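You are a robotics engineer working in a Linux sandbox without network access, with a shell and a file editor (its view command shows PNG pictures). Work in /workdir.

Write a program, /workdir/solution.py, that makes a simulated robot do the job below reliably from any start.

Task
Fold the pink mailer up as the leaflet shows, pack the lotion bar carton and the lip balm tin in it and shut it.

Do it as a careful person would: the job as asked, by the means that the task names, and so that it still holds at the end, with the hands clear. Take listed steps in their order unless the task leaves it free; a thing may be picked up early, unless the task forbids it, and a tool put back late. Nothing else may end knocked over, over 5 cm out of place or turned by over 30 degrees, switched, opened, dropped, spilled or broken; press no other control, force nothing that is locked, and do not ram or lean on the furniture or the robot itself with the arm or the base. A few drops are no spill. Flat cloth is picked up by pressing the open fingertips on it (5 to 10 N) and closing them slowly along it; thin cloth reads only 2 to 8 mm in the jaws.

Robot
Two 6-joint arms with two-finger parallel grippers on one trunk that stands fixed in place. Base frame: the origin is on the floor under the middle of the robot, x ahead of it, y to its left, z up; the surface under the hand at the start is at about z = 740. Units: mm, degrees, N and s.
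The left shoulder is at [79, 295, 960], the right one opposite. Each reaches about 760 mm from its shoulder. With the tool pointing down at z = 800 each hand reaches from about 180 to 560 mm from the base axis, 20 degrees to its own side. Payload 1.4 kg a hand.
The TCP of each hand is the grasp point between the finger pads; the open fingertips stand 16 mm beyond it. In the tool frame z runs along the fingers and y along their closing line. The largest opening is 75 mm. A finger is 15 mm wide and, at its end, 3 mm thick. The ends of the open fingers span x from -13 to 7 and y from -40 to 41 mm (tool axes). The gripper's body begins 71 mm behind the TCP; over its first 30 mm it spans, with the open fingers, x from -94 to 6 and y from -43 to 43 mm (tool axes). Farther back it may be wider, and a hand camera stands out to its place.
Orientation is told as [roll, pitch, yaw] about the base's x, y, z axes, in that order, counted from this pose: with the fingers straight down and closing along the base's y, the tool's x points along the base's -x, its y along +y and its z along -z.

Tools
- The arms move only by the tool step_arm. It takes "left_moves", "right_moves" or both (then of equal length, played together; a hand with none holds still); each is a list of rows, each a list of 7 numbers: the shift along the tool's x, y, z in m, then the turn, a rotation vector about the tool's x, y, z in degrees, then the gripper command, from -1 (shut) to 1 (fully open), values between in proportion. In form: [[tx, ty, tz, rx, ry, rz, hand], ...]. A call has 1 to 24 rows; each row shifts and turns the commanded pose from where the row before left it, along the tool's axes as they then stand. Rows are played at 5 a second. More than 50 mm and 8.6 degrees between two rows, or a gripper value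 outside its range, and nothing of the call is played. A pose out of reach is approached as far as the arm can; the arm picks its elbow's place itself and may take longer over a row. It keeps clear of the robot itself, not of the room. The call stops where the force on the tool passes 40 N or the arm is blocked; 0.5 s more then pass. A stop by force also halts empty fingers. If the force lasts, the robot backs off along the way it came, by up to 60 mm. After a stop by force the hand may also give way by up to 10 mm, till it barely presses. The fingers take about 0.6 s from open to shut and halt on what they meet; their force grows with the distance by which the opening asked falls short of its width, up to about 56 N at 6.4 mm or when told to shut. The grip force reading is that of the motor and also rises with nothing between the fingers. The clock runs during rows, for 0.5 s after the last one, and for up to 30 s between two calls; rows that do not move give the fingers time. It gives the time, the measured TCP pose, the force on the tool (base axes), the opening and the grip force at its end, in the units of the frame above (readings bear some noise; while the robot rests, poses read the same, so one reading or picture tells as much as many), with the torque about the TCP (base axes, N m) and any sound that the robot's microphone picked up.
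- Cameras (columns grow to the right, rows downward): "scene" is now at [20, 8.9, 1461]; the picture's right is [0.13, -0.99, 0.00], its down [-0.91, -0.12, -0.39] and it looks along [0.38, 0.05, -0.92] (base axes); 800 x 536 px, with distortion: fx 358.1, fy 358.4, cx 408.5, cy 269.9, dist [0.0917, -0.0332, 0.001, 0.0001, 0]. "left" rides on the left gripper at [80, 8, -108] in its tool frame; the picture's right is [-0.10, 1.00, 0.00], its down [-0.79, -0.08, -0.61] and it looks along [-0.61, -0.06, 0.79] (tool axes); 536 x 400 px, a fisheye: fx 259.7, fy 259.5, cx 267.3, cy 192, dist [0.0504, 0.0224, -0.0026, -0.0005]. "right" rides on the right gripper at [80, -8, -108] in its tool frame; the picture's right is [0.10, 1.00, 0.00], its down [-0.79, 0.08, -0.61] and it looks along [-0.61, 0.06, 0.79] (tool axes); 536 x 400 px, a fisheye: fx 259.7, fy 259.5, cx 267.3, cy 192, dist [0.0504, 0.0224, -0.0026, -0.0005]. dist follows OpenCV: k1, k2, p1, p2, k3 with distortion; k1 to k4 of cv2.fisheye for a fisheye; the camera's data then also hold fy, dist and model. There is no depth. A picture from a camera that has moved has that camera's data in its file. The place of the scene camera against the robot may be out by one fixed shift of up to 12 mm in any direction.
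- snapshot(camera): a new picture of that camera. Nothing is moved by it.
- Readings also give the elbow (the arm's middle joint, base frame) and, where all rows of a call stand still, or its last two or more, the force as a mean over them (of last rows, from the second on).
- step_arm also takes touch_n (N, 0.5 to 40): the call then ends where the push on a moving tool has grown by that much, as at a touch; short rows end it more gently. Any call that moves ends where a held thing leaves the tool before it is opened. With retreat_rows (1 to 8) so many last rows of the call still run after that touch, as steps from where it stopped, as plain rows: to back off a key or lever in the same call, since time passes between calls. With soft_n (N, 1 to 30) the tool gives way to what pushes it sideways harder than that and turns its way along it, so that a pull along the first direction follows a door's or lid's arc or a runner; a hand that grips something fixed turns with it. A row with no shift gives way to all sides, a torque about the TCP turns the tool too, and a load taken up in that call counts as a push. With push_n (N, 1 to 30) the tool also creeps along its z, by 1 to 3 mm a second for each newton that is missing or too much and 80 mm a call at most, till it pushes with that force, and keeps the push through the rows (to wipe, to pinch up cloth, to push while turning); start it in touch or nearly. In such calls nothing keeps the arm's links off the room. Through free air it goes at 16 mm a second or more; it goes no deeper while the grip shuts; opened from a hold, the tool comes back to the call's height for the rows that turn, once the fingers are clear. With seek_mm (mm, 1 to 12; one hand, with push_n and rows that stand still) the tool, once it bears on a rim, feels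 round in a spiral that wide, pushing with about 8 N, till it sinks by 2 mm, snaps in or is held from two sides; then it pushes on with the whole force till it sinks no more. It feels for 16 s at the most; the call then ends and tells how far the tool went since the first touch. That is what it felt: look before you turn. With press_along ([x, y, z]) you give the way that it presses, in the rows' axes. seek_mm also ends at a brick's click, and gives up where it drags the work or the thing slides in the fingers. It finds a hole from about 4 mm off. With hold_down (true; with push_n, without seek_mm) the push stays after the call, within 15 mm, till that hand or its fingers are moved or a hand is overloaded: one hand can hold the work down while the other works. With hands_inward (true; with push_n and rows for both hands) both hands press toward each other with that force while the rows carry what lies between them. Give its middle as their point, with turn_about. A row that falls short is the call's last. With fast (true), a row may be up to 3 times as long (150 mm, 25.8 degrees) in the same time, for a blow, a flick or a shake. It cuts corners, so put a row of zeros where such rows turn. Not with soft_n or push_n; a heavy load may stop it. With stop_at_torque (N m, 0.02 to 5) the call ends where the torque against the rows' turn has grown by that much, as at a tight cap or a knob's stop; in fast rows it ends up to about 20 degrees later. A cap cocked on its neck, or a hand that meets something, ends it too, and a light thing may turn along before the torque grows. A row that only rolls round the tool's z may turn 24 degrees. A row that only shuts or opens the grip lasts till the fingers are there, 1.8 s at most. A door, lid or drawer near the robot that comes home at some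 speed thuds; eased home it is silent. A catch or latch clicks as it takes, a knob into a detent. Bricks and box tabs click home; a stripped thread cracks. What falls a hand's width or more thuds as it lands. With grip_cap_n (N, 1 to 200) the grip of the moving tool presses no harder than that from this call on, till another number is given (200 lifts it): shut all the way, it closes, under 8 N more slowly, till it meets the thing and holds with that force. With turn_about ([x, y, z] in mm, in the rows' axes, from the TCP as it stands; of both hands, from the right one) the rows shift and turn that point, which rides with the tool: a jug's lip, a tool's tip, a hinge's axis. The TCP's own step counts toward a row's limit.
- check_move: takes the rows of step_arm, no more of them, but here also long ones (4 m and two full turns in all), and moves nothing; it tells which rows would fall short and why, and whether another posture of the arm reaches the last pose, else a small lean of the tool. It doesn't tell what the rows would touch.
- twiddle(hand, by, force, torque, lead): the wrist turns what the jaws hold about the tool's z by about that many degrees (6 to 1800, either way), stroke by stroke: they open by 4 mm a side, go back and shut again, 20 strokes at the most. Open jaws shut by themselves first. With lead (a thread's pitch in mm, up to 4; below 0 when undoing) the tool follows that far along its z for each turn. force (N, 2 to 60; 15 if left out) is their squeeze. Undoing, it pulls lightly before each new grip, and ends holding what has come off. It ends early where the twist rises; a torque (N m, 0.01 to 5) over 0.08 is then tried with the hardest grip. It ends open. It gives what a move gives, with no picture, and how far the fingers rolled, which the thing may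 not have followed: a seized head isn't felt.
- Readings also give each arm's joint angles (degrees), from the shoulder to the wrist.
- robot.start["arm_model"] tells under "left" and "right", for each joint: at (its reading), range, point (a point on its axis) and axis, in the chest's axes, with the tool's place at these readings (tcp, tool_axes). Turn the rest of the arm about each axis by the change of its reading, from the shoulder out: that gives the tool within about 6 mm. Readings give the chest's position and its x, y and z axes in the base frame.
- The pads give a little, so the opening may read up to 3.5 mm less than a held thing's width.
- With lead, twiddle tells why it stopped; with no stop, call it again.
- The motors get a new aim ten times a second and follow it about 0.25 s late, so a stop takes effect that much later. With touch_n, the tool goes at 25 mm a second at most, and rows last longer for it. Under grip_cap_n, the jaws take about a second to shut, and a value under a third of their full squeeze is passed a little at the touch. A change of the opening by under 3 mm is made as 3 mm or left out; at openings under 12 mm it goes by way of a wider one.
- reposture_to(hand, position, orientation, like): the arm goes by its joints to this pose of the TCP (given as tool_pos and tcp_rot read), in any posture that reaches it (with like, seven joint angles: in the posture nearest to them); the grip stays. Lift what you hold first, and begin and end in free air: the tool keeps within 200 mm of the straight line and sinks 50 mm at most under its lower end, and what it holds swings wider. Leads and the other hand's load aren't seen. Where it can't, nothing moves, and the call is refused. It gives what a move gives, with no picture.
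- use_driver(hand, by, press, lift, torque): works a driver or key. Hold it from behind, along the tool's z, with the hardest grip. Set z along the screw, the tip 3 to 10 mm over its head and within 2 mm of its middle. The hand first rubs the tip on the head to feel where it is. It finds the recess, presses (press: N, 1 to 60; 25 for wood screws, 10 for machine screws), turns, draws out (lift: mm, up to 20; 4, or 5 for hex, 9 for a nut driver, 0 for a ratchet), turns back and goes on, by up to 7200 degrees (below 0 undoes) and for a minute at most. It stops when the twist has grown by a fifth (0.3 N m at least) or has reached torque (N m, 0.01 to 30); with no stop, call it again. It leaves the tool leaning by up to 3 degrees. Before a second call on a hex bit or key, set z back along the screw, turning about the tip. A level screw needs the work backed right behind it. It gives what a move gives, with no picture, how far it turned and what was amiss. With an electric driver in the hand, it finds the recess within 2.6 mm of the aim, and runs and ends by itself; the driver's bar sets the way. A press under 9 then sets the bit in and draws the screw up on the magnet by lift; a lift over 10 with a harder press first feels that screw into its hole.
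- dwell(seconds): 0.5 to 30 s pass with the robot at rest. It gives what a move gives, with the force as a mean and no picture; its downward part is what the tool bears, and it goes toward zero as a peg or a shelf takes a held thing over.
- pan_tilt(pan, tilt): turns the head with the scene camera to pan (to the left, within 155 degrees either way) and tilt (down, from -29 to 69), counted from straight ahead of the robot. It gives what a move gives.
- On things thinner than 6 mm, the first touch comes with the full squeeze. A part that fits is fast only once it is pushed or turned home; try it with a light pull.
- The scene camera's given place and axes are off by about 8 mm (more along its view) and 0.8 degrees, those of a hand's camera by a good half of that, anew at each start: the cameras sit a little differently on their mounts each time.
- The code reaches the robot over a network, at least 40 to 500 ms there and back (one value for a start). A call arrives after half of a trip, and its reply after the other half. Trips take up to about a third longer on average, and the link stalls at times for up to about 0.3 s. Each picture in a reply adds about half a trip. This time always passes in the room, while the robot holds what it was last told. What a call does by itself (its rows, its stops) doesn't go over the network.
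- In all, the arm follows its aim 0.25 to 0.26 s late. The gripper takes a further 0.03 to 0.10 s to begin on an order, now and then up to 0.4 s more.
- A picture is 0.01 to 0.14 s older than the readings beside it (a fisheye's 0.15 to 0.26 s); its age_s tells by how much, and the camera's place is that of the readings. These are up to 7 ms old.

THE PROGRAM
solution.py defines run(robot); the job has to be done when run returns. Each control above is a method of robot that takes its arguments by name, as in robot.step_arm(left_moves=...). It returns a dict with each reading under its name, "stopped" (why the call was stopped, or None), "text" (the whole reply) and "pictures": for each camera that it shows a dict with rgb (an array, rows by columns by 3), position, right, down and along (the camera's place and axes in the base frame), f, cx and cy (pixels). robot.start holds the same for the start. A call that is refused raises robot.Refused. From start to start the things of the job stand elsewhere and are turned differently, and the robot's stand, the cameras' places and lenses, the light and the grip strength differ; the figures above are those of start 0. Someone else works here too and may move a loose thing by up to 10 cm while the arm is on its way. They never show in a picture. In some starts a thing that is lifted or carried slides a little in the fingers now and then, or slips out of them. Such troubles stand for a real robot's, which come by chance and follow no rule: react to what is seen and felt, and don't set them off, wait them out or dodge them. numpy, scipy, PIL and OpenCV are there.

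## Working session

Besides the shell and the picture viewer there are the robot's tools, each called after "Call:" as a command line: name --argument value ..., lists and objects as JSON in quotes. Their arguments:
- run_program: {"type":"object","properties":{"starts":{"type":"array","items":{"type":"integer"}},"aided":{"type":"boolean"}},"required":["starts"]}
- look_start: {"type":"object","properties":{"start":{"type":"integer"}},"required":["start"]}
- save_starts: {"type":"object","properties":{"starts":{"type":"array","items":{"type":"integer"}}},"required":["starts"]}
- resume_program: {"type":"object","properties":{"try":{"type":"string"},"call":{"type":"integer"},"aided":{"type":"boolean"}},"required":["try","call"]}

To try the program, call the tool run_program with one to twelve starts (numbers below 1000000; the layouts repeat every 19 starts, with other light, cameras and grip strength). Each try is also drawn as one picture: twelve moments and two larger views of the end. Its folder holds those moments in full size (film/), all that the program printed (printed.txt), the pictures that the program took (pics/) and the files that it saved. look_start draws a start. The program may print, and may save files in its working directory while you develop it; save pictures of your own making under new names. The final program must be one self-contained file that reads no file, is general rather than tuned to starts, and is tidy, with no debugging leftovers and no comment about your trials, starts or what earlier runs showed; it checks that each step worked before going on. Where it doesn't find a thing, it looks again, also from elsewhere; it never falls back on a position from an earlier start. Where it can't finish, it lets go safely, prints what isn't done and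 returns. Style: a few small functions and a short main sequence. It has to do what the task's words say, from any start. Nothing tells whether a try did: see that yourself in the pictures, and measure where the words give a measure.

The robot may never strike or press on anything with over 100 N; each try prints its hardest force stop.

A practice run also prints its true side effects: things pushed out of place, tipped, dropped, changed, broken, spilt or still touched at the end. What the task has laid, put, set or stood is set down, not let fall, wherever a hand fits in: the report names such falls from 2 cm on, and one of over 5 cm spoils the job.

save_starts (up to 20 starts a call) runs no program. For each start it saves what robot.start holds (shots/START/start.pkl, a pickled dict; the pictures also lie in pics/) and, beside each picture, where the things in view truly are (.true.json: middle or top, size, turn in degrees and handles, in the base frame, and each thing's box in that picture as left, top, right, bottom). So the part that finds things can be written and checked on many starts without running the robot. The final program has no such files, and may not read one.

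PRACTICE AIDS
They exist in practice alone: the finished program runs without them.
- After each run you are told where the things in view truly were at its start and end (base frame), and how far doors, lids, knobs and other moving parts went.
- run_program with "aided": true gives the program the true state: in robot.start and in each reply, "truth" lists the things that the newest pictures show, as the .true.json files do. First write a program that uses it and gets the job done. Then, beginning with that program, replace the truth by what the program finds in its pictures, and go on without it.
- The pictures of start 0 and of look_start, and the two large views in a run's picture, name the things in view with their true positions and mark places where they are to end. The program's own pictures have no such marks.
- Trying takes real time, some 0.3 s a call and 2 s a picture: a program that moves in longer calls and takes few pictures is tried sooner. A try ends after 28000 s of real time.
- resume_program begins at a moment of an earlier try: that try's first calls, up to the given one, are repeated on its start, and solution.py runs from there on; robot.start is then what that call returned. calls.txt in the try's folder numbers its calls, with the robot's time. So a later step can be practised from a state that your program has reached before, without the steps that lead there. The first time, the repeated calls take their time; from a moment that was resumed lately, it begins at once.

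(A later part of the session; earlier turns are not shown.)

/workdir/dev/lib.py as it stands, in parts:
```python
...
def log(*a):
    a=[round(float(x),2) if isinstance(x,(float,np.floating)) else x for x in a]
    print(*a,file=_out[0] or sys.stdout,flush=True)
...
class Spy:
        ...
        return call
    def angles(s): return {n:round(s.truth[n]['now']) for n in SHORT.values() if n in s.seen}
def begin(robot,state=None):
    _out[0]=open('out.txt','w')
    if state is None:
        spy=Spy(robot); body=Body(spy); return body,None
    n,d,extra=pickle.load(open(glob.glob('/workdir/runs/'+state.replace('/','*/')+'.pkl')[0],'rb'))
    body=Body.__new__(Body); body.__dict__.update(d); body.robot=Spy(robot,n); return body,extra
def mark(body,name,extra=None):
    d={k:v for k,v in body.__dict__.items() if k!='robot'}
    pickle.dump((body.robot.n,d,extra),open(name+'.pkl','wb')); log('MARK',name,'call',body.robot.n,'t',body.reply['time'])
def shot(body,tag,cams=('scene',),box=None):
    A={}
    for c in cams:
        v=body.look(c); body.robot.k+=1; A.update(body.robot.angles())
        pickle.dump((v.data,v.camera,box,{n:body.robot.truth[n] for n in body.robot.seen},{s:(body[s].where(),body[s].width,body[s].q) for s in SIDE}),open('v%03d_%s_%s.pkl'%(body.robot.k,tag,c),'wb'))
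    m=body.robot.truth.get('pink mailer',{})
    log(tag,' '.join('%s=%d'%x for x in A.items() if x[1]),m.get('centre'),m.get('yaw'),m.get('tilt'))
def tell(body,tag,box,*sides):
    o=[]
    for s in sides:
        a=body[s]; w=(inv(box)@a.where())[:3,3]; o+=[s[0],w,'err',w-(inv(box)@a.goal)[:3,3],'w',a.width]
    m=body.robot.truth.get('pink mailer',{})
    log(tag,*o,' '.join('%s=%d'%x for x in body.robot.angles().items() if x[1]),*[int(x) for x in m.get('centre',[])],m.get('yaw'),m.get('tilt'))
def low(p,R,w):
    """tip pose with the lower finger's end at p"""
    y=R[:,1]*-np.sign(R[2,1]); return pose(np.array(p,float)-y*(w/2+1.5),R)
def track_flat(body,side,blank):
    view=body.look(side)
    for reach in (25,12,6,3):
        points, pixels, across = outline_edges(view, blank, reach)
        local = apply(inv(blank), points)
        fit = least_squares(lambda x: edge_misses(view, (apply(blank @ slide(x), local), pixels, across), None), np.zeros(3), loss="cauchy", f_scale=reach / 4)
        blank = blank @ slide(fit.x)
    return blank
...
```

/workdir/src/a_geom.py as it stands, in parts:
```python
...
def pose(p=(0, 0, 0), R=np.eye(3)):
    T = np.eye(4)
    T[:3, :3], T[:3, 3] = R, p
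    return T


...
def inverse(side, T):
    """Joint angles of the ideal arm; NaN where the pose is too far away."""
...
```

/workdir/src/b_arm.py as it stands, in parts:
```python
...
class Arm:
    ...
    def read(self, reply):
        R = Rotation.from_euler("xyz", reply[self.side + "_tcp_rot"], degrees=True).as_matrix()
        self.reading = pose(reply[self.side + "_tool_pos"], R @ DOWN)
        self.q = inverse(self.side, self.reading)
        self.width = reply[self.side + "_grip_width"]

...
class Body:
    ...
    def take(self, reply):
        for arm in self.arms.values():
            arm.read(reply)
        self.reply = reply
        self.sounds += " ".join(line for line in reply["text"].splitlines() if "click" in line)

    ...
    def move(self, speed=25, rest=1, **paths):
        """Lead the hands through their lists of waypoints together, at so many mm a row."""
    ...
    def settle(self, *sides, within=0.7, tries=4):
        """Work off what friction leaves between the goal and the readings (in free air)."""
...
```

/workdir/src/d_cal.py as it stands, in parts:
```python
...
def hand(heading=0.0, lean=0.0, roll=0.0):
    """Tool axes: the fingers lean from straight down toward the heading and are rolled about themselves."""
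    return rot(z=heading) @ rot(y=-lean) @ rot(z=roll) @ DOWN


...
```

View /workdir/start0/pics/000_scene.png

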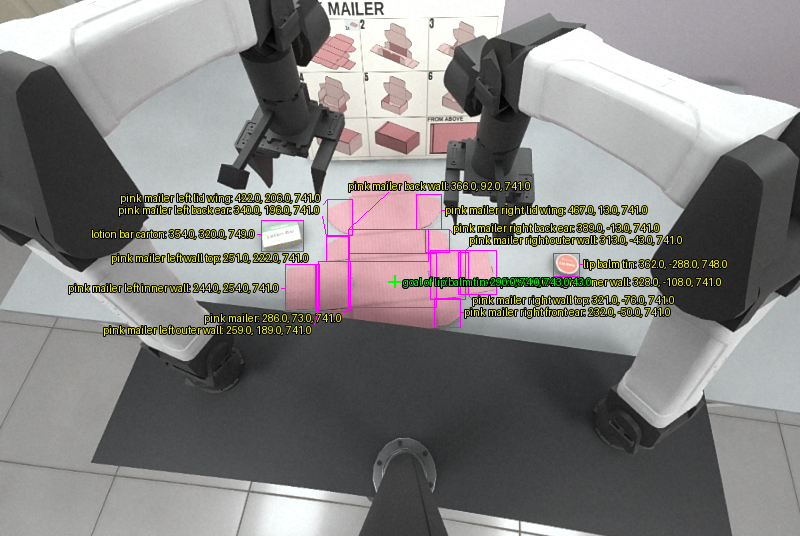

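```bash
cd /workdir; ls runs/014_start3 runs/009_start3 runs/006_start3 | head -100; cat runs/014_start3/out.txt | tail -30; cat dev/exp_crease.py; cat shots/3/pics/*scene*.true.json | head -c 5000
```

```text
runs/006_start3:
cal.pkl
calls.txt
film
film.png
out.txt
pics
printed.txt
solution.py
v001_cal_scene.pkl

runs/009_start3:
a.pkl
calls.txt
film
film.png
out.txt
pics
printed.txt
solution.py
v001_up_left.pkl
v002_up_left.pkl
v003_up_left.pkl
v004_up_left.pkl

runs/014_start3:
a.pkl
calls.txt
film
film.png
out.txt
printed.txt
solution.py
(-8, 0) [-0.21 -5.66 -4.28 -6.99 -1.93  0.36] [-0.07 -7.51 -5.31 -0.64 -0.38  0.09] [5.55, 0.45, 20.01] [-7.56  0.68 -1.41]
(0, 0) [-0.16 -4.41 -2.31  3.95 -1.22  0.06] [-0.22 -6.78 -3.7   0.42 -0.26  0.04] [1.59, 0.81, 20.51] [-0.74  0.23 -0.46]
(0, 4) [ 0.45 -4.35 -2.13  4.41 -5.14  1.02] [ 0.84 -6.36 -3.07  0.75 -0.86  0.19] [0.55, -2.4, 20.11] [-0.63  0.67 -0.7 ]
(0, 8) [ 1.41 -4.26 -2.04  4.94 -8.95  2.03] [ 1.96 -6.05 -2.61  0.95 -1.48  0.35] [-0.18, -5.81, 19.68] [-0.32  1.73 -0.83]
(0, 0) [-0.15 -4.47 -2.13  3.74 -1.11  0.07] [-0.2  -6.64 -3.17  0.76 -0.32  0.04] [0.06, 0.67, 20.95] [-0.92  0.4  -0.72]
(0, -4) [-1.04 -4.44 -2.42  3.35  2.5  -0.88] [-1.31 -6.58 -3.23  0.7   0.31 -0.1 ] [0.09, 3.97, 20.6] [-0.85 -1.21 -0.65]
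(0, -8) [-1.96 -4.59 -2.41  2.71  6.42 -1.95] [-2.44 -6.87 -3.69  0.47  0.95 -0.26] [0.78, 7.4, 20.91] [-1.12 -2.17 -0.5 ]
(0, 0) [-0.18 -4.42 -2.27  3.93 -1.12  0.03] [-0.11 -5.96 -2.7   0.82 -0.31  0.08] [-0.4, 0.3, 19.14] [-0.96  0.74 -0.54]
[np.float64(76.1), np.float64(78.6), np.float64(80.0), np.float64(9.6), np.float64(9.0), np.float64(8.8)]
(-120, 8) l [-86.07  67.84  11.49] err [ 0.13 -0.16 -0.32] w 70.1  367 40 741 -87.0 0
      [-0.1   0.19 -0.21  0.14 -0.1   0.38] [ 1.    1.    1.   -1.   -0.69 -0.03]
(-120, 1) l [-85.69  67.2    5.78] err [ 0.51 -0.8   0.96] w 70.1  367 40 741 -87.0 0
      [-0.03 -0.09 -0.23  0.25 -0.07  0.29] [ 1.    1.    1.   -1.   -0.64  0.13]
(-120, -6) l [-85.61  67.39   1.31] err [ 0.59 -0.61  3.5 ] w 69.9  367 40 741 -87.0 0
      [-0.08 -0.7  -0.3   0.94 -0.08  0.25] [ 1.    1.    1.   -1.   -0.59  0.29]
(-114, -6) l [-85.51  67.03   1.79] err [-5.31 -0.97  3.98] w 69.8  367 40 741 -87.0 0
      [ 0.5  -1.1  -0.04  1.68 -0.44  0.46] [-1.  1. -1.  1. -1. -1.]
(-108, -6) l [-85.19  67.11   2.4 ] err [-10.99  -0.89   4.59] w 69.4  367 40 741 -87.0 0
      [ 0.76 -1.44  0.08  2.68 -1.08  0.86] [-1.  1. -1.  1. -1. -1.]
(-102, -6) l [-84.51  67.29   3.07] err [-16.31  -0.71   5.25] w 69.4  367 40 741 -87.0 0
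      [ 0.91 -1.62 -0.09  4.03 -1.78  1.17] [-1.  1. -1.  1. -1. -1.]
(-102, 0) l [-76.68  66.92   4.96] err [-8.48 -1.08  1.14] w 70.1  367 40 741 -87.0 0
      [ 0.28 -0.43 -0.11  1.75 -1.4   0.63] [-1. -1. -1.  1. -1. -1.]
(-100, 10) l [-73.23  66.97  11.63] err [-7.03 -1.03 -2.18] w 70.1 F=1 367 40 741 -88.0 0
      [ 0.2   0.2   0.27  0.39 -1.33  0.02] [-1. -1. -1.  1. -1. -1.]
(-96, 20) l [-66.21  65.    22.34] err [-4.01 -3.   -1.48] w 70.1 F=1 367 40 741 -88.0 0
      [ 0.22  0.17  0.25 -0.34 -1.14 -0.01] [-1. -1. -1.  1. -1. -1.]
(-90, 30) l [-59.99  65.22  31.71] err [-3.79 -2.78 -2.1 ] w 70.1 F=1 367 40 741 -88.0 0
      [ 0.26  0.29  0.26 -0.41 -0.97 -0.  ] [-1. -1. -1.  1. -1. -1.]
MARK a call 83 t 150.2
import sys; sys.path.insert(0,'/workdir/dev')
from lib import *
def run(robot):
    body,M=begin(robot,'006/cal')
    R=hand(90,42,0)
    body.move(right=[Way(M@pose([30,-75,50],R),0),Way(M@pose([30,-75,12],R),0)])
    body.move(right=[Way(M@pose([30,-75,4],R),0),Way(M@pose([30,-75,4],R),0,(0,0,-16))],speed=4)
    body.move(right=[Way(M@pose([30,-75,4],R),0,(0,0,-2)),Way(M@pose([30,-75,30],R)),Way(M@pose([30,0,30],R)),Way(M@pose([30,0,4],R)),Way(M@pose([30,0,4],R),0,(0,0,-3)),Way(M@pose([0,0,4],R),0,(-1,0,-3)),Way(M@pose([0,0,4],R)),Way(M@pose([0,0,30],R))],speed=6)
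    M=track_flat(body,'right',M@pose([-28,0,0])); tell(body,'drag',M); log(M[:3,3],rotvec(M))
    body.move(right=[Way(M@pose([30,-75,30],R),0),Way(M@pose([30,-75,4],R),0),Way(M@pose([30,-75,4],R),0,(0,0,-16))],speed=6)
    mark(body,'held',M)
    R=rot(y=-6)@hand(-90,20,0); w=70
    W=lambda x,z,g=0:Way(M@low([x-2.5,68,z],R,w),w,M[:3,:3]@(g,0,0))
    A=lambda a,r,dz=0,g=0:W(-51.6-r*cos(a)-1.5*sin(a),1.5+r*sin(a)-1.5*cos(a)+dz,g)
    body.move(left=[W(-120,50),W(-120,8)]); body.settle('left')
    body.move(left=[W(-120,-6),W(-110,-6),A(0,60.4,-6,2)],speed=3); tell(body,'in',M,'left')
    for a in (12,20,35,55):
        body.move(left=A(a,60.4,-4,2.5*cos(a)),speed=3); tell(body,'a%d'%a,M,'left')
    if body.robot.truth['F']['now']<30: return
    body.move(left=A(80,45),speed=4)
    for a in (90,90,110,130,150,170):
        body.move(left=[A(x,45) for x in range(90,a+1,10)],speed=5,rest=3); tell(body,'fold%d'%a,M,'left'); log('   dq',inverse('left',body['left'].sent)-body['left'].q)
        body.move(left=[A(x,45) for x in range(a,89,-10)]+[W(-125,46)],speed=8); tell(body,'  free',M)
        body.take(body.robot.dwell(seconds=5)); tell(body,'  5 s',M)
    body.take(body.robot.dwell(seconds=25)); tell(body,'  30 s',M)
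    shot(body,'end',('left','right','scene'),M)
    mark(body,'a',M)
{"time_s": 0.0, "things": [{"name": "pink mailer", "centre": [383.0, 40.0, 741.0], "size": [176.0, 103.0, 3.0], "yaw": -87.0, "tilt": 0, "foot_top_z": [740.0, 743.0], "box": [348, 261, 431, 306]}, {"name": "lotion bar carton", "centre": [511.0, 355.0, 749.0], "size": [78.0, 48.0, 19.0], "yaw": -98.0, "tilt": 0, "foot_top_z": [740.0, 759.0], "box": [233, 214, 276, 241]}, {"name": "pink mailer inside", "top": [387.0, 40.0, 743.0], "size": [132.0, 76.0], "yaw": -87.0}, {"name": "lip balm tin", "centre": [510.0, -287.0, 748.0], "size": [47.0, 47.0, 17.0], "yaw": -111.0, "tilt": 0, "foot_top_z": [740.0, 757.0], "box": [523, 225, 546, 246]}, {"name": "pink mailer right inner wall", "centre": [392.0, -146.0, 741.0], "handles": [[393.0, -168.0, 741.0]], "moves": "turns", "axis": [-1.0, -0.05, 0.0], "pivot": [391.0, -116.0, 741.0], "now": -0.0, "shut_open": [90.0, 0.0], "box": [459, 262, 491, 303]}, {"name": "pink mailer left inner wall", "centre": [375.0, 225.0, 741.0], "handles": [[373.0, 248.0, 741.0]], "moves": "turns", "axis": [1.0, 0.05, 0.0], "pivot": [376.0, 196.0, 741.0], "now": -0.0, "shut_open": [90.0, 0.0], "box": [287, 264, 320, 305]}, {"name": "pink mailer right wall top", "centre": [390.0, -113.0, 741.0], "moves": "turns", "axis": [-1.0, -0.05, 0.0], "pivot": [390.0, -110.0, 741.0], "now": -0.0, "shut_open": [90.0, 0.0], "box": [457, 262, 463, 303]}, {"name": "pink mailer left wall top", "centre": [376.0, 192.0, 741.0], "moves": "turns", "axis": [1.0, 0.05, 0.0], "pivot": [376.0, 189.0, 741.0], "now": -0.0, "shut_open": [90.0, 0.0], "box": [315, 264, 323, 305]}, {"name": "pink mailer right front ear", "centre": [308.0, -72.0, 741.0], "handles": [[312.0, -88.0, 741.0]], "moves": "turns", "axis": [-1.0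, -0.05, 0.0], "pivot": [305.0, -49.0, 741.0], "now": -0.0, "shut_open": [90.0, 0.0], "box": [430, 305, 454, 331]}, {"name": "pink mailer right outer wall", "centre": [389.0, -79.0, 741.0], "moves": "turns", "axis": [-1.0, -0.05, 0.0], "pivot": [387.0, -49.0, 741.0], "now": -0.0, "shut_open": [90.0, 0.0], "box": [430, 261, 461, 305]}]}
```

```bash
cd /workdir; cat runs/009_start3/solution.py; cat runs/009_start3/out.txt; tail -3 runs/009_start3/calls.txt | cut -c1-200; cat runs/013_start3/out.txt; cat dev/kin.py | head -70
```

```text
import sys; sys.path.insert(0,'/workdir/dev')
from lib import *
def run(robot):
    body,M=begin(robot,'006/cal')
    R=hand(60,15,0)
    body.move(right=[Way(M@pose([0,-40,50],R),0),Way(M@pose([0,-40,10],R),0)])
    body.move(right=[Way(M@pose([0,-40,2],R),0),Way(M@pose([0,-40,2],R),0,(0,0,-16))],speed=4)
    for lean,w in ((40,30),(25,30),(10,30),(30,0)):
        M=track_flat(body,'right',M); log('lean',lean,w)
        R=hand(-90,lean+.01,90)
        W=lambda y,z,f=0,g=0:Way(M@low([-28,y,z],R,w),w,M[:3,:3]@(0,-g,-f))
        body.move(left=[W(223,50),W(223,8)]); body.settle('left')
        body.move(left=[W(223,0)],speed=3)
        body.move(left=[W(216,0,.5),W(216,0,.5,3.5)],speed=3); tell(body,'in',M,'left')
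        for z in (4,8,16,30):
            body.move(left=[W(216-z*z/200,z,0,3)],speed=3); tell(body,'z%d'%z,M,'left')
        shot(body,'up',('left',),M)
        body.move(left=[W(235,30)],speed=8); tell(body,'out',M,'left')
        body.move(left=[W(235,50),W(200,50),W(200,5),W(200,50)],speed=12); tell(body,'flat',M,'left')
    mark(body,'a',M)
lean 40 30
in l [-25.9 200.6  13.9] err [ 2.1 -2.8  3.3] w 30.1  383 40 741 -87.0 0
z4 l [-27.4 200.4  14.4] err [ 0.6 -2.8 -0.2] w 30.2  383 40 741 -87.0 0
z8 l [-30.  195.3  21.5] err [-2.  -7.7  2.9] w 29.9  383 40 741 -87.0 0
z16 l [-30.2 194.2  30. ] err [-2.2 -7.9  3.4] w 29.9  383 40 741 -87.0 0
z30 l [-29.3 190.6  43.9] err [-1.3 -8.3  3.3] w 29.9  383 40 741 -87.0 0
up  [383.0, 40.0, 741.0] -87.0 0
out l [-27.2 221.6  40.6] err [ 0.8 -0.7  0. ] w 29.9  383 40 741 -87.0 0
flat l [-26.7 188.2  59.4] err [ 1.3  0.8 -1.2] w 29.9  383 40 741 -87.0 0
lean 25 30
in l [-26.4 198.    9.7] err [ 1.6 -3.1  2.7] w 30.1  383 40 741 -87.0 0
z4 l [-27.2 198.1  10.2] err [ 0.8 -2.9 -0.8] w 30.2  383 40 741 -87.0 0
z8 l [-27.2 198.3  13.9] err [ 0.8 -2.4 -1.1] w 30.1 Lo=1 383 40 741 -87.0 0
z16 l [-30.6 192.1  23.6] err [-2.6 -7.7  0.7] w 29.9 Lo=1 383 40 741 -87.0 0
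z30 l [-30.9 189.6  38.4] err [-2.9 -7.   1.4] w 29.9 Lo=1 383 40 741 -87.0 0
up Lo=1 [383.0, 40.0, 741.0] -87.0 0
out l [-28.9 220.1  37. ] err [-0.9  0.   0. ] w 29.9 Lo=1 383 40 741 -87.0 0
flat l [-28.4 184.9  56.6] err [-0.4 -0.2 -0.4] w 29.9 Lo=1 383 40 741 -87.0 0
lean 10 30
in l [-26.3 205.4   4.2] err [1.7 5.6 1.3] w 30.2 Lo=1 383 40 741 -87.0 0
z4 l [-27.3 196.5   5.7] err [ 0.7 -3.2 -1.2] w 30.1 Lo=1 383 40 741 -87.0 0
z8 l [-27.4 196.2   9.1] err [ 0.6 -3.2 -1.8] w 30.1 Lo=2 Lt=1 383 40 741 -87.0 0
z16 l [-27.3 195.6  17.5] err [ 0.7 -2.8 -1.4] w 30.1 Lo=4 Lt=2 Li=2 383 40 741 -87.0 0
z30 l [-27.3 192.9  31.7] err [ 0.7 -2.3 -1.1] w 30.1 Lo=8 Lt=5 Li=4 383 40 741 -87.0 0
up Lo=8 Lt=5 Li=4 [383.0, 40.0, 741.0] -87.0 0
out l [-27.5 218.5  33.5] err [ 0.5 -0.3  0.7] w 29.9  383 40 741 -87.0 0
flat l [-28.  184.7  51.9] err [ 0.   0.9 -0.9] w 29.9  383 40 741 -87.0 0
lean 30 0
in l [-25.4 213.5   3.2] err [ 2.6 -1.2  2.5] w 0.0  383 39 741 -87.0 0
z4 l [-28.5 213.2   4.2] err [-0.5 -1.4 -0.5] w 0.0  383 39 741 -87.0 0
z8 l [-31.2 206.8  10.3] err [-3.2 -7.6  1.5] w 0.0  383 39 741 -87.0 0
z16 l [-30.8 205.1  19.8] err [-2.8 -8.3  3.1] w 0.0  383 39 741 -87.0 0
z30 l [-30.6 201.7  32.5] err [-2.6 -8.5  1.8] w 0.0  383 39 741 -87.0 0
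up  [383.0, 39.0, 741.0] -87.0 0
out l [-26.3 234.7  31.4] err [1.7 1.  0.6] w 0.0  383 39 741 -87.0 0
flat l [-26.6 198.4  50.3] err [ 1.4 -0.3 -0.5] w 0.0  383 39 741 -87.0 0
MARK a call 108 t 161.6
106 156.6 s snapshot
107 158.1 s step_arm
108 161.6 s step_arm
drag  367 40 742 -87.0 0
[373.5  63.8 740. ] [0.  0.  3.7]
MARK held call 56 t 98.3
in l [-75.6  60.6   4.5] err [ 2.6 -7.4  6.7] w 72.2  367 40 741 -87.0 0
a12 l [-66.2  61.7  15.6] err [11.  -6.3  3.1] w 72.0 F=1 368 41 741 -88.0 0
a20 l [-60.7  60.4  24.5] err [14.3 -7.6  4. ] w 72.0 F=1 368 41 741 -88.0 0
a35 l [-54.7  64.   37.7] err [13.4 -4.   3. ] w 72.0 F=1 368 41 741 -88.0 0
a55 l [-44.5  65.6  51.5] err [ 9.2 -2.4  1.6] w 72.0 F=1 368 41 741 -88.0 0
import numpy as np, cv2
from scipy.spatial.transform import Rotation as Rot
np.set_printoptions(precision=2,suppress=True,linewidth=170)
DOWN=np.diag([-1.,1.,-1.])
IDX=[0,1,3,4,5,6]
LIM=np.array([[-148,173],[-88,118],[2,175],[-88,88],[2,178],[-118,118.]])
SG={'left':-1,'right':1}
inv=np.linalg.inv; norm=np.linalg.norm
def rotv(v): return cv2.Rodrigues(np.radians(np.asarray(v,float)))[0]
def logR(R): return Rot.from_matrix(R).as_rotvec(degrees=True)
def Rx(a): return rotv([a,0,0])
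def Ry(a): return rotv([0,a,0])
def Rz(a): return rotv([0,0,a])
def pose(p,R=np.eye(3)):
    T=np.eye(4); T[:3,:3]=R; T[:3,3]=p; return T
def rpy(r): return Rot.from_euler('xyz',r,degrees=True).as_matrix()@DOWN
def to_rpy(R): return Rot.from_matrix(R[:3,:3]@DOWN).as_euler('xyz',degrees=True)
def read_pose(r,s): return pose(r[s+'_tool_pos'],rpy(r[s+'_tcp_rot']))
def read_q(r,s): return np.array(r[s+'_joint angles'])[IDX]
def tf(T,P): return np.asarray(P,float)@T[:3,:3].T+T[:3,3]
def fk(side,q,links=False):
    s=SG[side]; Y=Rz(s*q[0])
    a=np.array([60,-300*s,960.])+Y@[20,0,0]
    b=a+Y@Ry(q[1])@[0,0,264]
    c=b+Y@Ry(q[1]+q[2]-90)@[245,0,60]
    P=Y@Ry(q[1]+q[2]+q[3]-180)
    w=c+P@[0,0,-74]
    R=P@Rx(-s*(q[4]-90))@Rz(-s*q[5])@DOWN
    T=pose(w+R@[44,0,166.3],R)
    return (T,np.array([a,b,c,w])) if links else T
def ik(side,T):
    s=SG[side]; R=T[:3,:3]
    w=T[:3,3]-R@[44,0,166.3]-[60,-300*s,960]
    yaw=np.degrees(np.arctan2(w[1],w[0]))
    p,r,z=Rot.from_matrix(Rz(-yaw)@R@DOWN).as_euler('YXZ',degrees=True)
    c=Rz(-yaw)@w-[20,0,0]-Ry(p)@[0,0,-74]
    L=np.hypot(245,60); d=norm(c)
    cs=(d*d-264**2-L*L)/(2*264*L)
    if abs(cs)>1: return np.full(6,np.nan)
    e=np.arccos(cs)
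    q2=np.degrees(np.arctan2(c[0],c[2])-np.arctan2(L*np.sin(e),264+L*np.cos(e)))
    q3=np.degrees(e+np.arctan2(60,245))
    return np.array([s*yaw,q2,q3,p+180-q2-q3,90-s*r,-s*z])
def jac(side,q):
    T=fk(side,q); J=np.zeros((6,6))
    for i in range(6):
        F=fk(side,q+np.eye(6)[i]*.01); J[:,i]=np.r_[F[:3,3]-T[:3,3],logR(F[:3,:3]@T[:3,:3].T)]/.01
    return J
def cam_pose(c):
    return pose(c['position'],Rot.from_matrix(np.array([c['right'],c['down'],c['along']]).T).as_matrix())
def project(c,Pc):
    Pc=np.asarray(Pc,float); x,y,z=Pc[...,0],Pc[...,1],Pc[...,2]; k=c['dist']
    if c['model']=='fisheye':
        r=np.hypot(x,y)+1e-9; t=np.arctan2(r,z); t2=np.minimum(t*t,2.6)
        s=t*(1+t2*(k[0]+t2*(k[1]+t2*(k[2]+t2*k[3]))))/r; a,b=x*s,y*s
    else:
        x,y=x/z,y/z; r2=x*x+y*y; s=1+r2*(k[0]+r2*(k[1]+r2*k[4]))
        a=x*s+2*k[2]*x*y+k[3]*(r2+2*x*x); b=y*s+k[2]*(r2+2*y*y)+2*k[3]*x*y
    return np.stack([c['f']*a+c['cx'],c['fy']*b+c['cy']],-1)
def rays(c,px):
    K=np.array([[c['f'],0,c['cx']],[0,c['fy'],c['cy']],[0,0,1.]]); px=np.asarray(px,float).reshape(-1,1,2)
    f=cv2.fisheye.undistortPoints if c['model']=='fisheye' else cv2.undistortPoints
    n=f(px,K,np.array(c['dist'],float)).reshape(-1,2); d=np.c_[n,np.ones(len(n))]
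    return d/norm(d,axis=1)[:,None]
def lerp(A,B,t):
    return pose(A[:3,3]*(1-t)+B[:3,3]*t,A[:3,:3]@rotv(t*logR(A[:3,:3].T@B[:3,:3])))
```

```bash
cd /workdir; cat > solution.py <<'EOF'
import sys; sys.path.insert(0,'/workdir/dev')
from lib import *
def run(robot):
    body,M=begin(robot,'006/cal')
    R=hand(90,35,0)
    body.move(right=[Way(M@pose([0,-70,50],R),0),Way(M@pose([0,-70,12],R),0)])
    body.move(right=[Way(M@pose([0,-70,4],R),0),Way(M@pose([0,-70,4],R),0,(0,0,-16))],speed=4)
    M=track_flat(body,'right',M); w=30
    W=lambda y,z,f=0,g=0,lean=10,w=30:Way(M@low([-28,y,z],hand(-90,lean+.01,90),w),w,M[:3,:3]@(0,-g,-f))
    body.move(left=[W(223,50),W(223,8)]); body.settle('left')
    body.move(left=[W(223,0)],speed=3)
    body.move(left=[W(216,0,.5),W(216,0,.5,3.5)],speed=3); tell(body,'in',M,'left')
    for z in (4,8,16,30):
        body.move(left=[W(216-z*z/200,z,0,3)],speed=3); tell(body,'z%d'%z,M,'left')
    A=lambda a,r,g=0,lean=10,w=30:W(88.4+r*cos(a)+1.5*sin(a),1.5+r*sin(a)-1.5*cos(a),0,g,lean,w)
    for a,r,g,lean in ((25,125,2,25),(40,120,1,40),(55,110,0,35),(70,110,0,20),(90,110,0,5)):
        body.move(left=A(a,r,g,lean),speed=6); shot(body,'a%d'%a,('left','right'),M);tell(body,'a%d'%a,M,'left')
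    body.move(left=[A(90,170),W(230,150)],speed=10); shot(body,'free',('left','right'),M)
    body.take(body.robot.dwell(seconds=10)); shot(body,'10s',('right',),M)
    mark(body,'a',M)
    if body.robot.truth['Lo']['now']<25: return
    for a in (90,110,130,150):
        body.move(left=[W(230,20,lean=60,w=0),W(150,20,lean=60,w=0),A(60,45,0,60,0)]+[A(x,45,0,50,0) for x in range(70,a+1,10)],speed=8,rest=3); shot(body,'fold%d'%a,('right',),M); tell(body,'fold%d'%a,M,'left')
        body.move(left=[A(x,45,0,50,0) for x in range(a,69,-10)]+[W(150,20,lean=60,w=0),W(230,20,lean=60,w=0)],speed=12); shot(body,'  free',('right',),M)
        body.take(body.robot.dwell(seconds=10)); shot(body,'  10s',('right',),M)
    mark(body,'b',M)
EOF
```

```text
(no output)
```

Call:
resume_program --try "006_start3" --call 49 --aided true

```text
start 3: the program ran to its end; ended at 127 s after 34 calls; force stops 0; side effects: mailer is still touched; picture: runs/015_start3/film.png
truly, at the start (base frame, mm): pink mailer middle [383.0, 40.0, 741.0], turned -87.0 degrees; lotion bar carton middle [511.0, 355.0, 749.0], turned -98.0 degrees; pink mailer inside top [387.0, 40.0, 743.0], turned -87.0 degrees; lip balm tin middle [510.0, -287.0, 748.0], turned -111.0 degrees; pink mailer right inner wall middle [392.0, -146.0, 741.0], turned to -0.0 degrees (shut 90.0, open 0.0); pink mailer left inner wall middle [375.0, 225.0, 741.0], turned to -0.0 degrees (shut 90.0, open 0.0); pink mailer right wall top middle [390.0, -113.0, 741.0], turned to -0.0 degrees (shut 90.0, open 0.0); pink mailer left wall top middle [376.0, 192.0, 741.0], turned to -0.0 degrees (shut 90.0, open 0.0); pink mailer right front ear middle [308.0, -72.0, 741.0], turned to -0.0 degrees (shut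 90.0, open 0.0); pink mailer right outer wall middle [389.0, -79.0, 741.0], turned to -0.0 degrees (shut 90.0, open 0.0)
truly, at the end (base frame, mm): pink mailer middle [383.0, 40.0, 741.0], turned -87.0 degrees; lotion bar carton middle [511.0, 355.0, 749.0], turned -98.0 degrees; pink mailer inside top [387.0, 40.0, 743.0], turned -87.0 degrees; lip balm tin middle [510.0, -287.0, 748.0], turned -111.0 degrees; pink mailer right outer wall middle [389.0, -79.0, 741.0], turned to 0.0 degrees (shut 90.0, open 0.0); pink mailer right wall top middle [390.0, -113.0, 741.0], turned to -0.0 degrees (shut 90.0, open 0.0); pink mailer right front ear middle [308.0, -71.0, 741.0], turned to 0.0 degrees (shut 90.0, open 0.0); pink mailer right back ear middle [469.0, -64.0, 741.0], turned to 0.0 degrees (shut 90.0, open 0.0); pink mailer right inner wall middle [392.0, -146.0, 741.0], turned to -0.0 degrees (shut 90.0, open 0.0); pink mailer front wall middle [302.0, 36.0, 741.0], turned to 0.0 degrees (shut 90.0, open 0.0); pink mailer back wall middle [465.0, 44.0, 741.0], turned to 0.0 degrees (shut 90.0, open 0.0); pink mailer right lid wing middle [550.0, -52.0, 741.0], turned to 0.0 degrees (shut 90.0, open 0.0); pink mailer left inner wall middle [375.0, 225.0, 742.0], turned to -0.0 degrees (shut 90.0, open 0.0); pink mailer left wall top middle [376.0, 192.0, 742.0], turned to -0.0 degrees (shut 90.0, open 0.0); pink mailer lid middle [545.0, 47.0, 742.0], turned to -0.0 degrees (shut 90.0, open 0.0); pink mailer left outer wall middle [378.0, 159.0, 742.0], turned to 0.0 degrees (shut 90.0, open 0.0)
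truly, parts that move: pink mailer right inner wall turns from 90 (shut) to 0 (open) degrees: -0 at the start, -0 to -0 on the way, -0 at the end; pink mailer left inner wall turns from 90 (shut) to 0 (open) degrees: -0 at the start, -0 to -0 on the way, -0 at the end; pink mailer right wall top turns from 90 (shut) to 0 (open) degrees: -0 at the start, -0 to -0 on the way, -0 at the end; pink mailer left wall top turns from 90 (shut) to 0 (open) degrees: -0 at the start, -0 to -0 on the way, -0 at the end; pink mailer right front ear turns from 90 (shut) to 0 (open) degrees: -0 at the start, -0 to -0 on the way, 0 at the end; pink mailer right outer wall turns from 90 (shut) to 0 (open) degrees: -0 at the start, -0 to -0 on the way, 0 at the end; pink mailer left outer wall turns from 90 (shut) to 0 (open) degrees: -0 at the start, -0 to -0 on the way, 0 at the end; pink mailer left front ear turns from 90 (shut) to 0 (open) degrees: -0 at the start, -0 to -0 on the way, -0 at the end
```

```bash
cd /workdir; cat runs/015_start3/out.txt
```

```text
in l [-25.3 204.3   7.1] err [2.7 4.5 4.3] w 30.2  383 40 741 -87.0 0
z4 l [-26.2 191.3   9.7] err [ 1.8 -8.4  2.9] w 30.1  383 40 741 -87.0 0
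z8 l [-25.4 191.   11.4] err [ 2.6 -8.4  0.5] w 30.1  383 40 741 -87.0 0
z16 l [-26.7 190.1  19.4] err [ 1.3 -8.4  0.5] w 30.1  383 40 741 -87.0 0
z30 l [-26.6 187.2  33.6] err [ 1.4 -8.   0.7] w 30.1  383 40 741 -87.0 0
a25  [383.0, 40.0, 741.0] -87.0 0
a25 l [-28.3 181.1  61.5] err [-0.3 -6.2  1.5] w 30.1  383 40 741 -87.0 0
a40  [383.0, 40.0, 741.0] -87.0 0
a40 l [-27.2 166.8  89.7] err [ 0.8 -1.8  1.6] w 30.1  383 40 741 -87.0 0
a55  [383.0, 40.0, 741.0] -87.0 0
a55 l [-27.7 139.1  99.3] err [ 0.3 -0.1 -0.9] w 30.1  383 40 741 -87.0 0
a70  [383.0, 40.0, 741.0] -87.0 0
a70 l [-27.4 110.9 110. ] err [ 0.6 -1.  -0. ] w 30.1  383 40 741 -87.0 0
a90  [383.0, 40.0, 741.0] -87.0 0
a90 l [-28.1  72.8 113.7] err [-0.1 -0.7  0.8] w 30.1  383 40 741 -87.0 0
free  [383.0, 40.0, 741.0] -87.0 0
10s  [383.0, 40.0, 741.0] -87.0 0
MARK a call 83 t 127.2
```

```bash
cd /workdir; cat > solution.py <<'EOF'
import sys; sys.path.insert(0,'/workdir/dev')
from lib import *
def run(robot):
    body,M=begin(robot,'006/cal')
    R=hand(90,42,0)
    body.move(right=[Way(M@pose([30,-75,50],R),0),Way(M@pose([30,-75,12],R),0)])
    body.move(right=[Way(M@pose([30,-75,4],R),0),Way(M@pose([30,-75,4],R),0,(0,0,-20))],speed=4)
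    M=track_flat(body,'right',M)
    mark(body,'held',M)
    R=rot(y=-6)@hand(-90,20,0); w=70
    W=lambda x,z,g=0,f=0:Way(M@low([x,68,z],R,w),w,M[:3,:3]@(g,0,-f))
    A=lambda a,r,dz=0,g=0:W(-51.6-r*cos(a)-1.5*sin(a),1.5+r*sin(a)-1.5*cos(a)+dz,g*cos(a),g*sin(a))
    body.move(left=[W(-118,50),W(-118,8)]); body.settle('left')
    body.move(left=[W(-118,1),W(-118,1,0,9)],speed=3); tell(body,'down',M,'left')
    body.move(left=[W(-113.5,1,6,9)],speed=3); tell(body,'load',M,'left')
    for f in (6,3,1):
        body.move(left=[W(-113.5,1,6,f)],speed=3); tell(body,'f%d'%f,M,'left')
    for a in (6,12,20,35,55):
        body.move(left=A(a,62,-a/20,6*min(1,(55-a)/35)),speed=3); tell(body,'a%d'%a,M,'left')
    if body.robot.truth['F']['now']<30: return
    body.move(left=A(80,45),speed=4)
    for a in (90,90,110,130,150,170):
        body.move(left=[A(x,45) for x in range(90,a+1,10)],speed=5,rest=3); tell(body,'fold%d'%a,M,'left'); log('   dq',inverse('left',body['left'].sent)-body['left'].q)
        body.move(left=[A(x,45) for x in range(a,39,-10)],speed=8); tell(body,'  free',M)
        body.take(body.robot.dwell(seconds=5)); tell(body,'  5 s',M)
    body.take(body.robot.dwell(seconds=25)); tell(body,'  30 s',M)
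    shot(body,'end',('left','right','scene'),M)
    mark(body,'a',M)
EOF
```

```text
(no output)
```

Call:
resume_program --try "006_start3" --call 49 --aided true

```text
start 3: the program ran to its end; ended at 103 s after 15 calls; force stops 0; side effects: mailer is still touched; picture: runs/016_start3/film.png
truly, at the start (base frame, mm): pink mailer middle [383.0, 40.0, 741.0], turned -87.0 degrees; lotion bar carton middle [511.0, 355.0, 749.0], turned -98.0 degrees; pink mailer inside top [387.0, 40.0, 743.0], turned -87.0 degrees; lip balm tin middle [510.0, -287.0, 748.0], turned -111.0 degrees; pink mailer right inner wall middle [392.0, -146.0, 741.0], turned to -0.0 degrees (shut 90.0, open 0.0); pink mailer left inner wall middle [375.0, 225.0, 741.0], turned to -0.0 degrees (shut 90.0, open 0.0); pink mailer right wall top middle [390.0, -113.0, 741.0], turned to -0.0 degrees (shut 90.0, open 0.0); pink mailer left wall top middle [376.0, 192.0, 741.0], turned to -0.0 degrees (shut 90.0, open 0.0); pink mailer right front ear middle [308.0, -72.0, 741.0], turned to -0.0 degrees (shut 90.0, open 0.0); pink mailer right outer wall middle [389.0, -79.0, 741.0], turned to -0.0 degrees (shut 90.0, open 0.0)
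truly, at the end (base frame, mm): pink mailer middle [392.0, 43.0, 741.0], turned -93.0 degrees; lotion bar carton middle [511.0, 355.0, 749.0], turned -98.0 degrees; pink mailer inside top [396.0, 43.0, 743.0], turned -93.0 degrees; lip balm tin middle [510.0, -287.0, 748.0], turned -111.0 degrees; pink mailer right outer wall middle [386.0, -76.0, 742.0], turned to 0.0 degrees (shut 90.0, open 0.0); pink mailer right back ear middle [467.0, -69.0, 742.0], turned to 0.0 degrees (shut 90.0, open 0.0); pink mailer right wall top middle [384.0, -110.0, 742.0], turned to -0.0 degrees (shut 90.0, open 0.0); pink mailer left front ear middle [318.0, 155.0, 742.0], turned to 0.0 degrees (shut 90.0, open 0.0); pink mailer front wall middle [311.0, 48.0, 742.0], turned to 1.2 degrees (shut 90.0, open 0.0); pink mailer back wall middle [474.0, 39.0, 742.0], turned to 0.0 degrees (shut 90.0, open 0.0); pink mailer right inner wall middle [382.0, -142.0, 742.0], turned to -0.0 degrees (shut 90.0, open 0.0); pink mailer left outer wall middle [399.0, 162.0, 742.0], turned to 0.0 degrees (shut 90.0, open 0.0); pink mailer right front ear middle [306.0, -60.0, 742.0], turned to 0.0 degrees (shut 90.0, open 0.0); pink mailer right lid wing middle [549.0, -65.0, 742.0], turned to 0.0 degrees (shut 90.0, open 0.0); pink mailer left wall top middle [401.0, 196.0, 742.0], turned to 0.0 degrees (shut 90.0, open 0.0); pink mailer lid middle [554.0, 34.0, 742.0], turned to -0.0 degrees (shut 90.0, open 0.0)
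truly, parts that move: pink mailer right inner wall turns from 90 (shut) to 0 (open) degrees: -0 at the start, -0 to -0 on the way, -0 at the end; pink mailer left inner wall turns from 90 (shut) to 0 (open) degrees: -0 at the start, -0 to -0 on the way, 0 at the end; pink mailer right wall top turns from 90 (shut) to 0 (open) degrees: -0 at the start, -0 to -0 on the way, -0 at the end; pink mailer left wall top turns from 90 (shut) to 0 (open) degrees: -0 at the start, -0 to -0 on the way, 0 at the end; pink mailer right front ear turns from 90 (shut) to 0 (open) degrees: -0 at the start, -0 to -0 on the way, 0 at the end; pink mailer right outer wall turns from 90 (shut) to 0 (open) degrees: -0 at the start, -0 to -0 on the way, 0 at the end; pink mailer left outer wall turns from 90 (shut) to 0 (open) degrees: -0 at the start, -0 to -0 on the way, 0 at the end; pink mailer left front ear turns from 90 (shut) to 0 (open) degrees: -0 at the start, -0 to -0 on the way, 0 at the end
```

```bash
cd /workdir; cat runs/016_start3/out.txt
```

```text
MARK held call 52 t 82.3
down l [-84.   70.6   1. ] err [-2.3  2.6 -3.8] w 71.8  383 40 741 -87.0 0
load l [-78.   70.4   1.4] err [-0.8  2.4 -3.4] w 72.0  384 40 741 -88.0 0
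f6 l [-77.6  70.2   1.6] err [-0.4  2.2 -3.2] w 72.0  384 40 741 -88.0 0
f3 l [-72.3  73.1   2.8] err [ 4.9  5.1 -2. ] w 72.3  387 41 741 -90.0 0
f1 l [-71.6  73.1   3.2] err [ 5.6  5.1 -1.6] w 72.3  387 41 741 -90.0 0
a6 l [-65.7  71.2  10.4] err [11.4  3.2  0.4] w 72.3 F=2 391 42 741 -92.0 0
a12 l [-33.8  56.2  32. ] err [ 42.5 -11.8  15.8] w 72.0 F=1 392 43 741 -93.0 0
a20 l [-33.1  56.9  36. ] err [ 40.9 -11.1  11.9] w 72.0 F=1 392 43 741 -93.0 0
a35 l [-47.8  66.9  39.9] err [19.2 -1.1  2. ] w 72.0 F=1 392 43 741 -93.0 0
a55 l [-52.1  67.7  50.1] err [ 0.  -0.3 -2.4] w 72.0 F=1 392 43 741 -93.0 0
```

```bash
cd /workdir; cat > solution.py <<'EOF'
import sys; sys.path.insert(0,'/workdir/dev')
from lib import *
def run(robot):
    body,M=begin(robot,'016/held')
    W=lambda y,z,f=0,g=0,lean=10,w=30:Way(M@low([28,y,z],hand(-90,lean+.01,90),w),w,M[:3,:3]@(0,-g,-f))
    body.move(left=[W(221,50),W(221,8)]); body.settle('left')
    body.move(left=[W(221,1),W(221,1,6)],speed=3); tell(body,'down',M,'left')
    for f in (6,3,1):
        body.move(left=[W(217,1,f,4)],speed=3); tell(body,'in',M,'left')
    for z in (4,8,16,30):
        body.move(left=[W(217-z*z/200,z,0,4)],speed=3); tell(body,'z%d'%z,M,'left')
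    if body.robot.truth['Lo']['now']<4: return
    A=lambda a,r,g=0,lean=10,w=30:W(88.4+r*cos(a)+1.5*sin(a),1.5+r*sin(a)-1.5*cos(a),0,g,lean,w)
    for a,r,g,lean in ((25,125,2,25),(40,120,1,40),(55,110,0,35),(70,110,0,20),(90,110,0,5)):
        body.move(left=A(a,r,g,lean),speed=6); shot(body,'a%d'%a,('left','right'),M);tell(body,'a%d'%a,M,'left')
    body.move(left=[A(90,170),W(230,150)],speed=10); shot(body,'free',('left','right'),M)
    body.take(body.robot.dwell(seconds=10)); shot(body,'10s',('right',),M)
    mark(body,'a',M)
    if body.robot.truth['Lo']['now']<25: return
    for a in (90,110,130,150):
        body.move(left=[W(230,20,lean=60,w=0),W(150,20,lean=60,w=0),A(60,45,0,60,0)]+[A(x,45,0,50,0) for x in range(70,a+1,10)],speed=8,rest=3); shot(body,'fold%d'%a,('right',),M); tell(body,'fold%d'%a,M,'left')
        body.move(left=[A(x,45,0,50,0) for x in range(a,69,-10)]+[W(150,20,lean=60,w=0),W(230,20,lean=60,w=0)],speed=12); shot(body,'  free',('right',),M)
        body.take(body.robot.dwell(seconds=10)); shot(body,'  10s',('right',),M)
    mark(body,'b',M)
EOF
```

```text
(no output)
```

Call:
resume_program --try "016_start3" --call 52 --aided true

```text
start 3: the program ran to its end; ended at 100 s after 12 calls; force stops 0; side effects: mailer is still touched; picture: runs/017_start3/film.png
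truly, at the start (base frame, mm): pink mailer middle [383.0, 40.0, 741.0], turned -87.0 degrees; lotion bar carton middle [511.0, 355.0, 749.0], turned -98.0 degrees; pink mailer inside top [387.0, 40.0, 743.0], turned -87.0 degrees; lip balm tin middle [510.0, -287.0, 748.0], turned -111.0 degrees; pink mailer right inner wall middle [392.0, -146.0, 741.0], turned to -0.0 degrees (shut 90.0, open 0.0); pink mailer left inner wall middle [375.0, 225.0, 741.0], turned to -0.0 degrees (shut 90.0, open 0.0); pink mailer right wall top middle [390.0, -113.0, 741.0], turned to -0.0 degrees (shut 90.0, open 0.0); pink mailer left wall top middle [376.0, 192.0, 741.0], turned to -0.0 degrees (shut 90.0, open 0.0); pink mailer right front ear middle [308.0, -72.0, 741.0], turned to -0.0 degrees (shut 90.0, open 0.0); pink mailer right outer wall middle [389.0, -79.0, 741.0], turned to -0.0 degrees (shut 90.0, open 0.0)
truly, at the end (base frame, mm): pink mailer middle [382.0, 39.0, 741.0], turned -87.0 degrees; lotion bar carton middle [511.0, 355.0, 749.0], turned -98.0 degrees; pink mailer inside top [386.0, 39.0, 743.0], turned -87.0 degrees; lip balm tin middle [510.0, -287.0, 748.0], turned -111.0 degrees; pink mailer right outer wall middle [389.0, -80.0, 742.0], turned to 0.0 degrees (shut 90.0, open 0.0); pink mailer right back ear middle [469.0, -63.0, 741.0], turned to 0.0 degrees (shut 90.0, open 0.0); pink mailer left wall top middle [374.0, 192.0, 742.0], turned to -0.0 degrees (shut 90.0, open 0.0); pink mailer left inner wall middle [372.0, 225.0, 742.0], turned to 0.0 degrees (shut 90.0, open 0.0); pink mailer left back ear middle [457.0, 151.0, 742.0], turned to 0.0 degrees (shut 90.0, open 0.0); pink mailer right wall top middle [391.0, -113.0, 742.0],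 turned to -0.0 degrees (shut 90.0, open 0.0); pink mailer left outer wall middle [375.0, 158.0, 742.0], turned to -0.0 degrees (shut 90.0, open 0.0); pink mailer back wall middle [464.0, 44.0, 741.0], turned to 0.0 degrees (shut 90.0, open 0.0); pink mailer right inner wall middle [393.0, -146.0, 742.0], turned to -0.0 degrees (shut 90.0, open 0.0); pink mailer right front ear middle [308.0, -73.0, 742.0], turned to 0.0 degrees (shut 90.0, open 0.0); pink mailer right lid wing middle [550.0, -51.0, 742.0], turned to 0.0 degrees (shut 90.0, open 0.0); pink mailer left lid wing middle [539.0, 148.0, 742.0], turned to 0.0 degrees (shut 90.0, open 0.0)
truly, parts that move: pink mailer right inner wall turns from 90 (shut) to 0 (open) degrees: -0 at the start, -0 to -0 on the way, -0 at the end; pink mailer left inner wall turns from 90 (shut) to 0 (open) degrees: -0 at the start, -0 to -0 on the way, 0 at the end; pink mailer right wall top turns from 90 (shut) to 0 (open) degrees: -0 at the start, -0 to -0 on the way, -0 at the end; pink mailer left wall top turns from 90 (shut) to 0 (open) degrees: -0 at the start, -0 to -0 on the way, -0 at the end; pink mailer right front ear turns from 90 (shut) to 0 (open) degrees: -0 at the start, -0 to -0 on the way, 0 at the end; pink mailer right outer wall turns from 90 (shut) to 0 (open) degrees: -0 at the start, -0 to -0 on the way, 0 at the end; pink mailer left outer wall turns from 90 (shut) to 0 (open) degrees: -0 at the start, -0 to -0 on the way, -0 at the end; pink mailer left front ear turns from 90 (shut) to 0 (open) degrees: -0 at the start, -0 to -0 on the way, -0 at the end
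```

```bash
cd /workdir; cat runs/017_start3/out.txt
```

```text
down l [ 29.7 205.1   3.8] err [ 1.7  0.4 -0.1] w 29.9  383 40 741 -87.0 0
in l [ 29.5 203.4   4.3] err [1.5 2.6 0.5] w 30.2  383 40 741 -87.0 0
in l [ 29.4 203.3   4.5] err [1.4 2.5 0.7] w 30.2  383 40 741 -87.0 0
in l [ 30.5 193.7   5.1] err [ 2.5 -7.   1.2] w 30.2  383 39 741 -87.0 0
z4 l [ 30.  183.7   8.1] err [  2.  -17.    1.3] w 30.1  382 39 741 -87.0 0
z8 l [ 26.7 181.7  11.5] err [ -1.3 -18.8   0.7] w 30.1  382 39 741 -87.0 0
z16 l [ 27.1 180.4  19.6] err [ -0.9 -19.1   0.8] w 30.1  382 39 741 -87.0 0
z30 l [ 27.2 177.3  33.6] err [ -0.8 -18.9   0.7] w 30.1  382 39 741 -87.0 0
```

```bash
cd /workdir; python - <<'EOF'
import re
s=open('dev/lib.py').read()
s=s.replace("round(s.truth[n]['now']) for","round(s.truth[n]['now'],1) for").replace("'%s=%d'%x","'%s=%g'%x").replace("if x[1])","if abs(x[1])>.25)")
open('dev/lib.py','w').write(s)
EOF
cat > solution.py <<'EOF'
import sys; sys.path.insert(0,'/workdir/dev')
from lib import *
def run(robot):
    body,M=begin(robot,'016/held')
    for lean,roll,w,g in ((4,90,75,3),(10,90,30,1.5),(18,90,30,3),(25,90,30,3),(35,90,30,3),(10,90,0,3),(20,90,0,3),(40,90,0,3),(45,0,0,3),(30,45,0,3),(20,60,30,3),(20,120,30,3)):
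        M=track_flat(body,'right',M); log('---',lean,roll,w,g)
        R=hand(-90,lean+.01,roll)
        W=lambda y,z,f=0,g=0:Way(M@(low([28,y,z],R,w) if w else pose([28,y,z],R)),w,M[:3,:3]@(0,-g,-f))
        body.move(left=[W(224,40),W(224,8)]); body.settle('left')
        body.move(left=[W(224,1),W(224,1,4)],speed=3); tell(body,'down',M,'left')
        for k in range(2):
            body.move(left=[W(217,1,4,g),W(217,1,1.5,g),W(217,1,1,g)],speed=3,rest=2); tell(body,'in',M,'left')
            body.move(left=[W(217,3,0,g),W(216,16,0,g)],speed=3); tell(body,'z16',M,'left')
            ok=body.robot.truth['Lo']['now']>2.5
            body.move(left=[W(217,16),W(228,16)],speed=6)
            if ok: break
            if not k: body.move(left=[W(224,1),W(224,1,4)],speed=4)
        body.move(left=[W(224,25),W(200,25),W(200,4,4),W(200,30)],speed=12)
EOF
```

```text
(no output)
```

Call:
resume_program --try "016_start3" --call 52 --aided true

```text
start 3: the program ran to its end; ended at 365 s after 172 calls; force stops 0; side effects: mailer is still touched; picture: runs/018_start3/film.png
truly, at the start (base frame, mm): pink mailer middle [383.0, 40.0, 741.0], turned -87.0 degrees; lotion bar carton middle [511.0, 355.0, 749.0], turned -98.0 degrees; pink mailer inside top [387.0, 40.0, 743.0], turned -87.0 degrees; lip balm tin middle [510.0, -287.0, 748.0], turned -111.0 degrees; pink mailer right inner wall middle [392.0, -146.0, 741.0], turned to -0.0 degrees (shut 90.0, open 0.0); pink mailer left inner wall middle [375.0, 225.0, 741.0], turned to -0.0 degrees (shut 90.0, open 0.0); pink mailer right wall top middle [390.0, -113.0, 741.0], turned to -0.0 degrees (shut 90.0, open 0.0); pink mailer left wall top middle [376.0, 192.0, 741.0], turned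 to -0.0 degrees (shut 90.0, open 0.0); pink mailer right front ear middle [308.0, -72.0, 741.0], turned to -0.0 degrees (shut 90.0, open 0.0); pink mailer right outer wall middle [389.0, -79.0, 741.0], turned to -0.0 degrees (shut 90.0, open 0.0)
truly, at the end (base frame, mm): pink mailer middle [382.0, 39.0, 741.0], turned -87.0 degrees; lotion bar carton middle [511.0, 355.0, 749.0], turned -98.0 degrees; pink mailer inside top [386.0, 40.0, 743.0], turned -87.0 degrees; lip balm tin middle [510.0, -287.0, 748.0], turned -111.0 degrees; pink mailer right outer wall middle [389.0, -79.0, 742.0], turned to 0.0 degrees (shut 90.0, open 0.0); pink mailer left back ear middle [456.0, 151.0, 742.0], turned to -0.0 degrees (shut 90.0, open 0.0); pink mailer right back ear middle [468.0, -63.0, 742.0], turned to 0.0 degrees (shut 90.0, open 0.0); pink mailer left outer wall middle [375.0, 158.0, 741.0], turned to -0.0 degrees (shut 90.0, open 0.0); pink mailer right wall top middle [391.0, -113.0, 742.0], turned to -0.0 degrees (shut 90.0, open 0.0); pink mailer left wall top middle [372.0, 192.0, 742.0], turned to 0.1 degrees (shut 90.0, open 0.0); pink mailer back wall middle [464.0, 44.0, 742.0], turned to 0.0 degrees (shut 90.0, open 0.0); pink mailer right inner wall middle [393.0, -146.0, 742.0], turned to -0.0 degrees (shut 90.0, open 0.0); pink mailer left inner wall middle [371.0, 225.0, 742.0], turned to 0.1 degrees (shut 90.0, open 0.0); pink mailer right front ear middle [308.0, -73.0, 741.0], turned to 0.0 degrees (shut 90.0, open 0.0); pink mailer left lid wing middle [538.0, 148.0, 742.0], turned to -0.0 degrees (shut 90.0, open 0.0); pink mailer right lid wing middle [550.0, -50.0, 742.0], turned to -0.0 degrees (shut 90.0, open 0.0)
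truly, parts that move: pink mailer right inner wall turns from 90 (shut) to 0 (open) degrees: -0 at the start, -0 to -0 on the way, -0 at the end; pink mailer left inner wall turns from 90 (shut) to 0 (open) degrees: -0 at the start, -0 to 0.2 on the way, 0.1 at the end; pink mailer right wall top turns from 90 (shut) to 0 (open) degrees: -0 at the start, -0 to -0 on the way, -0 at the end; pink mailer left wall top turns from 90 (shut) to 0 (open) degrees: -0 at the start, -0.2 to 0.1 on the way, 0.1 at the end; pink mailer right front ear turns from 90 (shut) to 0 (open) degrees: -0 at the start, -0 to -0 on the way, 0 at the end; pink mailer right outer wall turns from 90 (shut) to 0 (open) degrees: -0 at the start, -0 to -0 on the way, 0 at the end; pink mailer left outer wall turns from 90 (shut) to 0 (open) degrees: -0 at the start, -0 to 0.1 on the way, -0 at the end; pink mailer left front ear turns from 90 (shut) to 0 (open) degrees: -0 at the start, -0 to -0 on the way, -0 at the end
```

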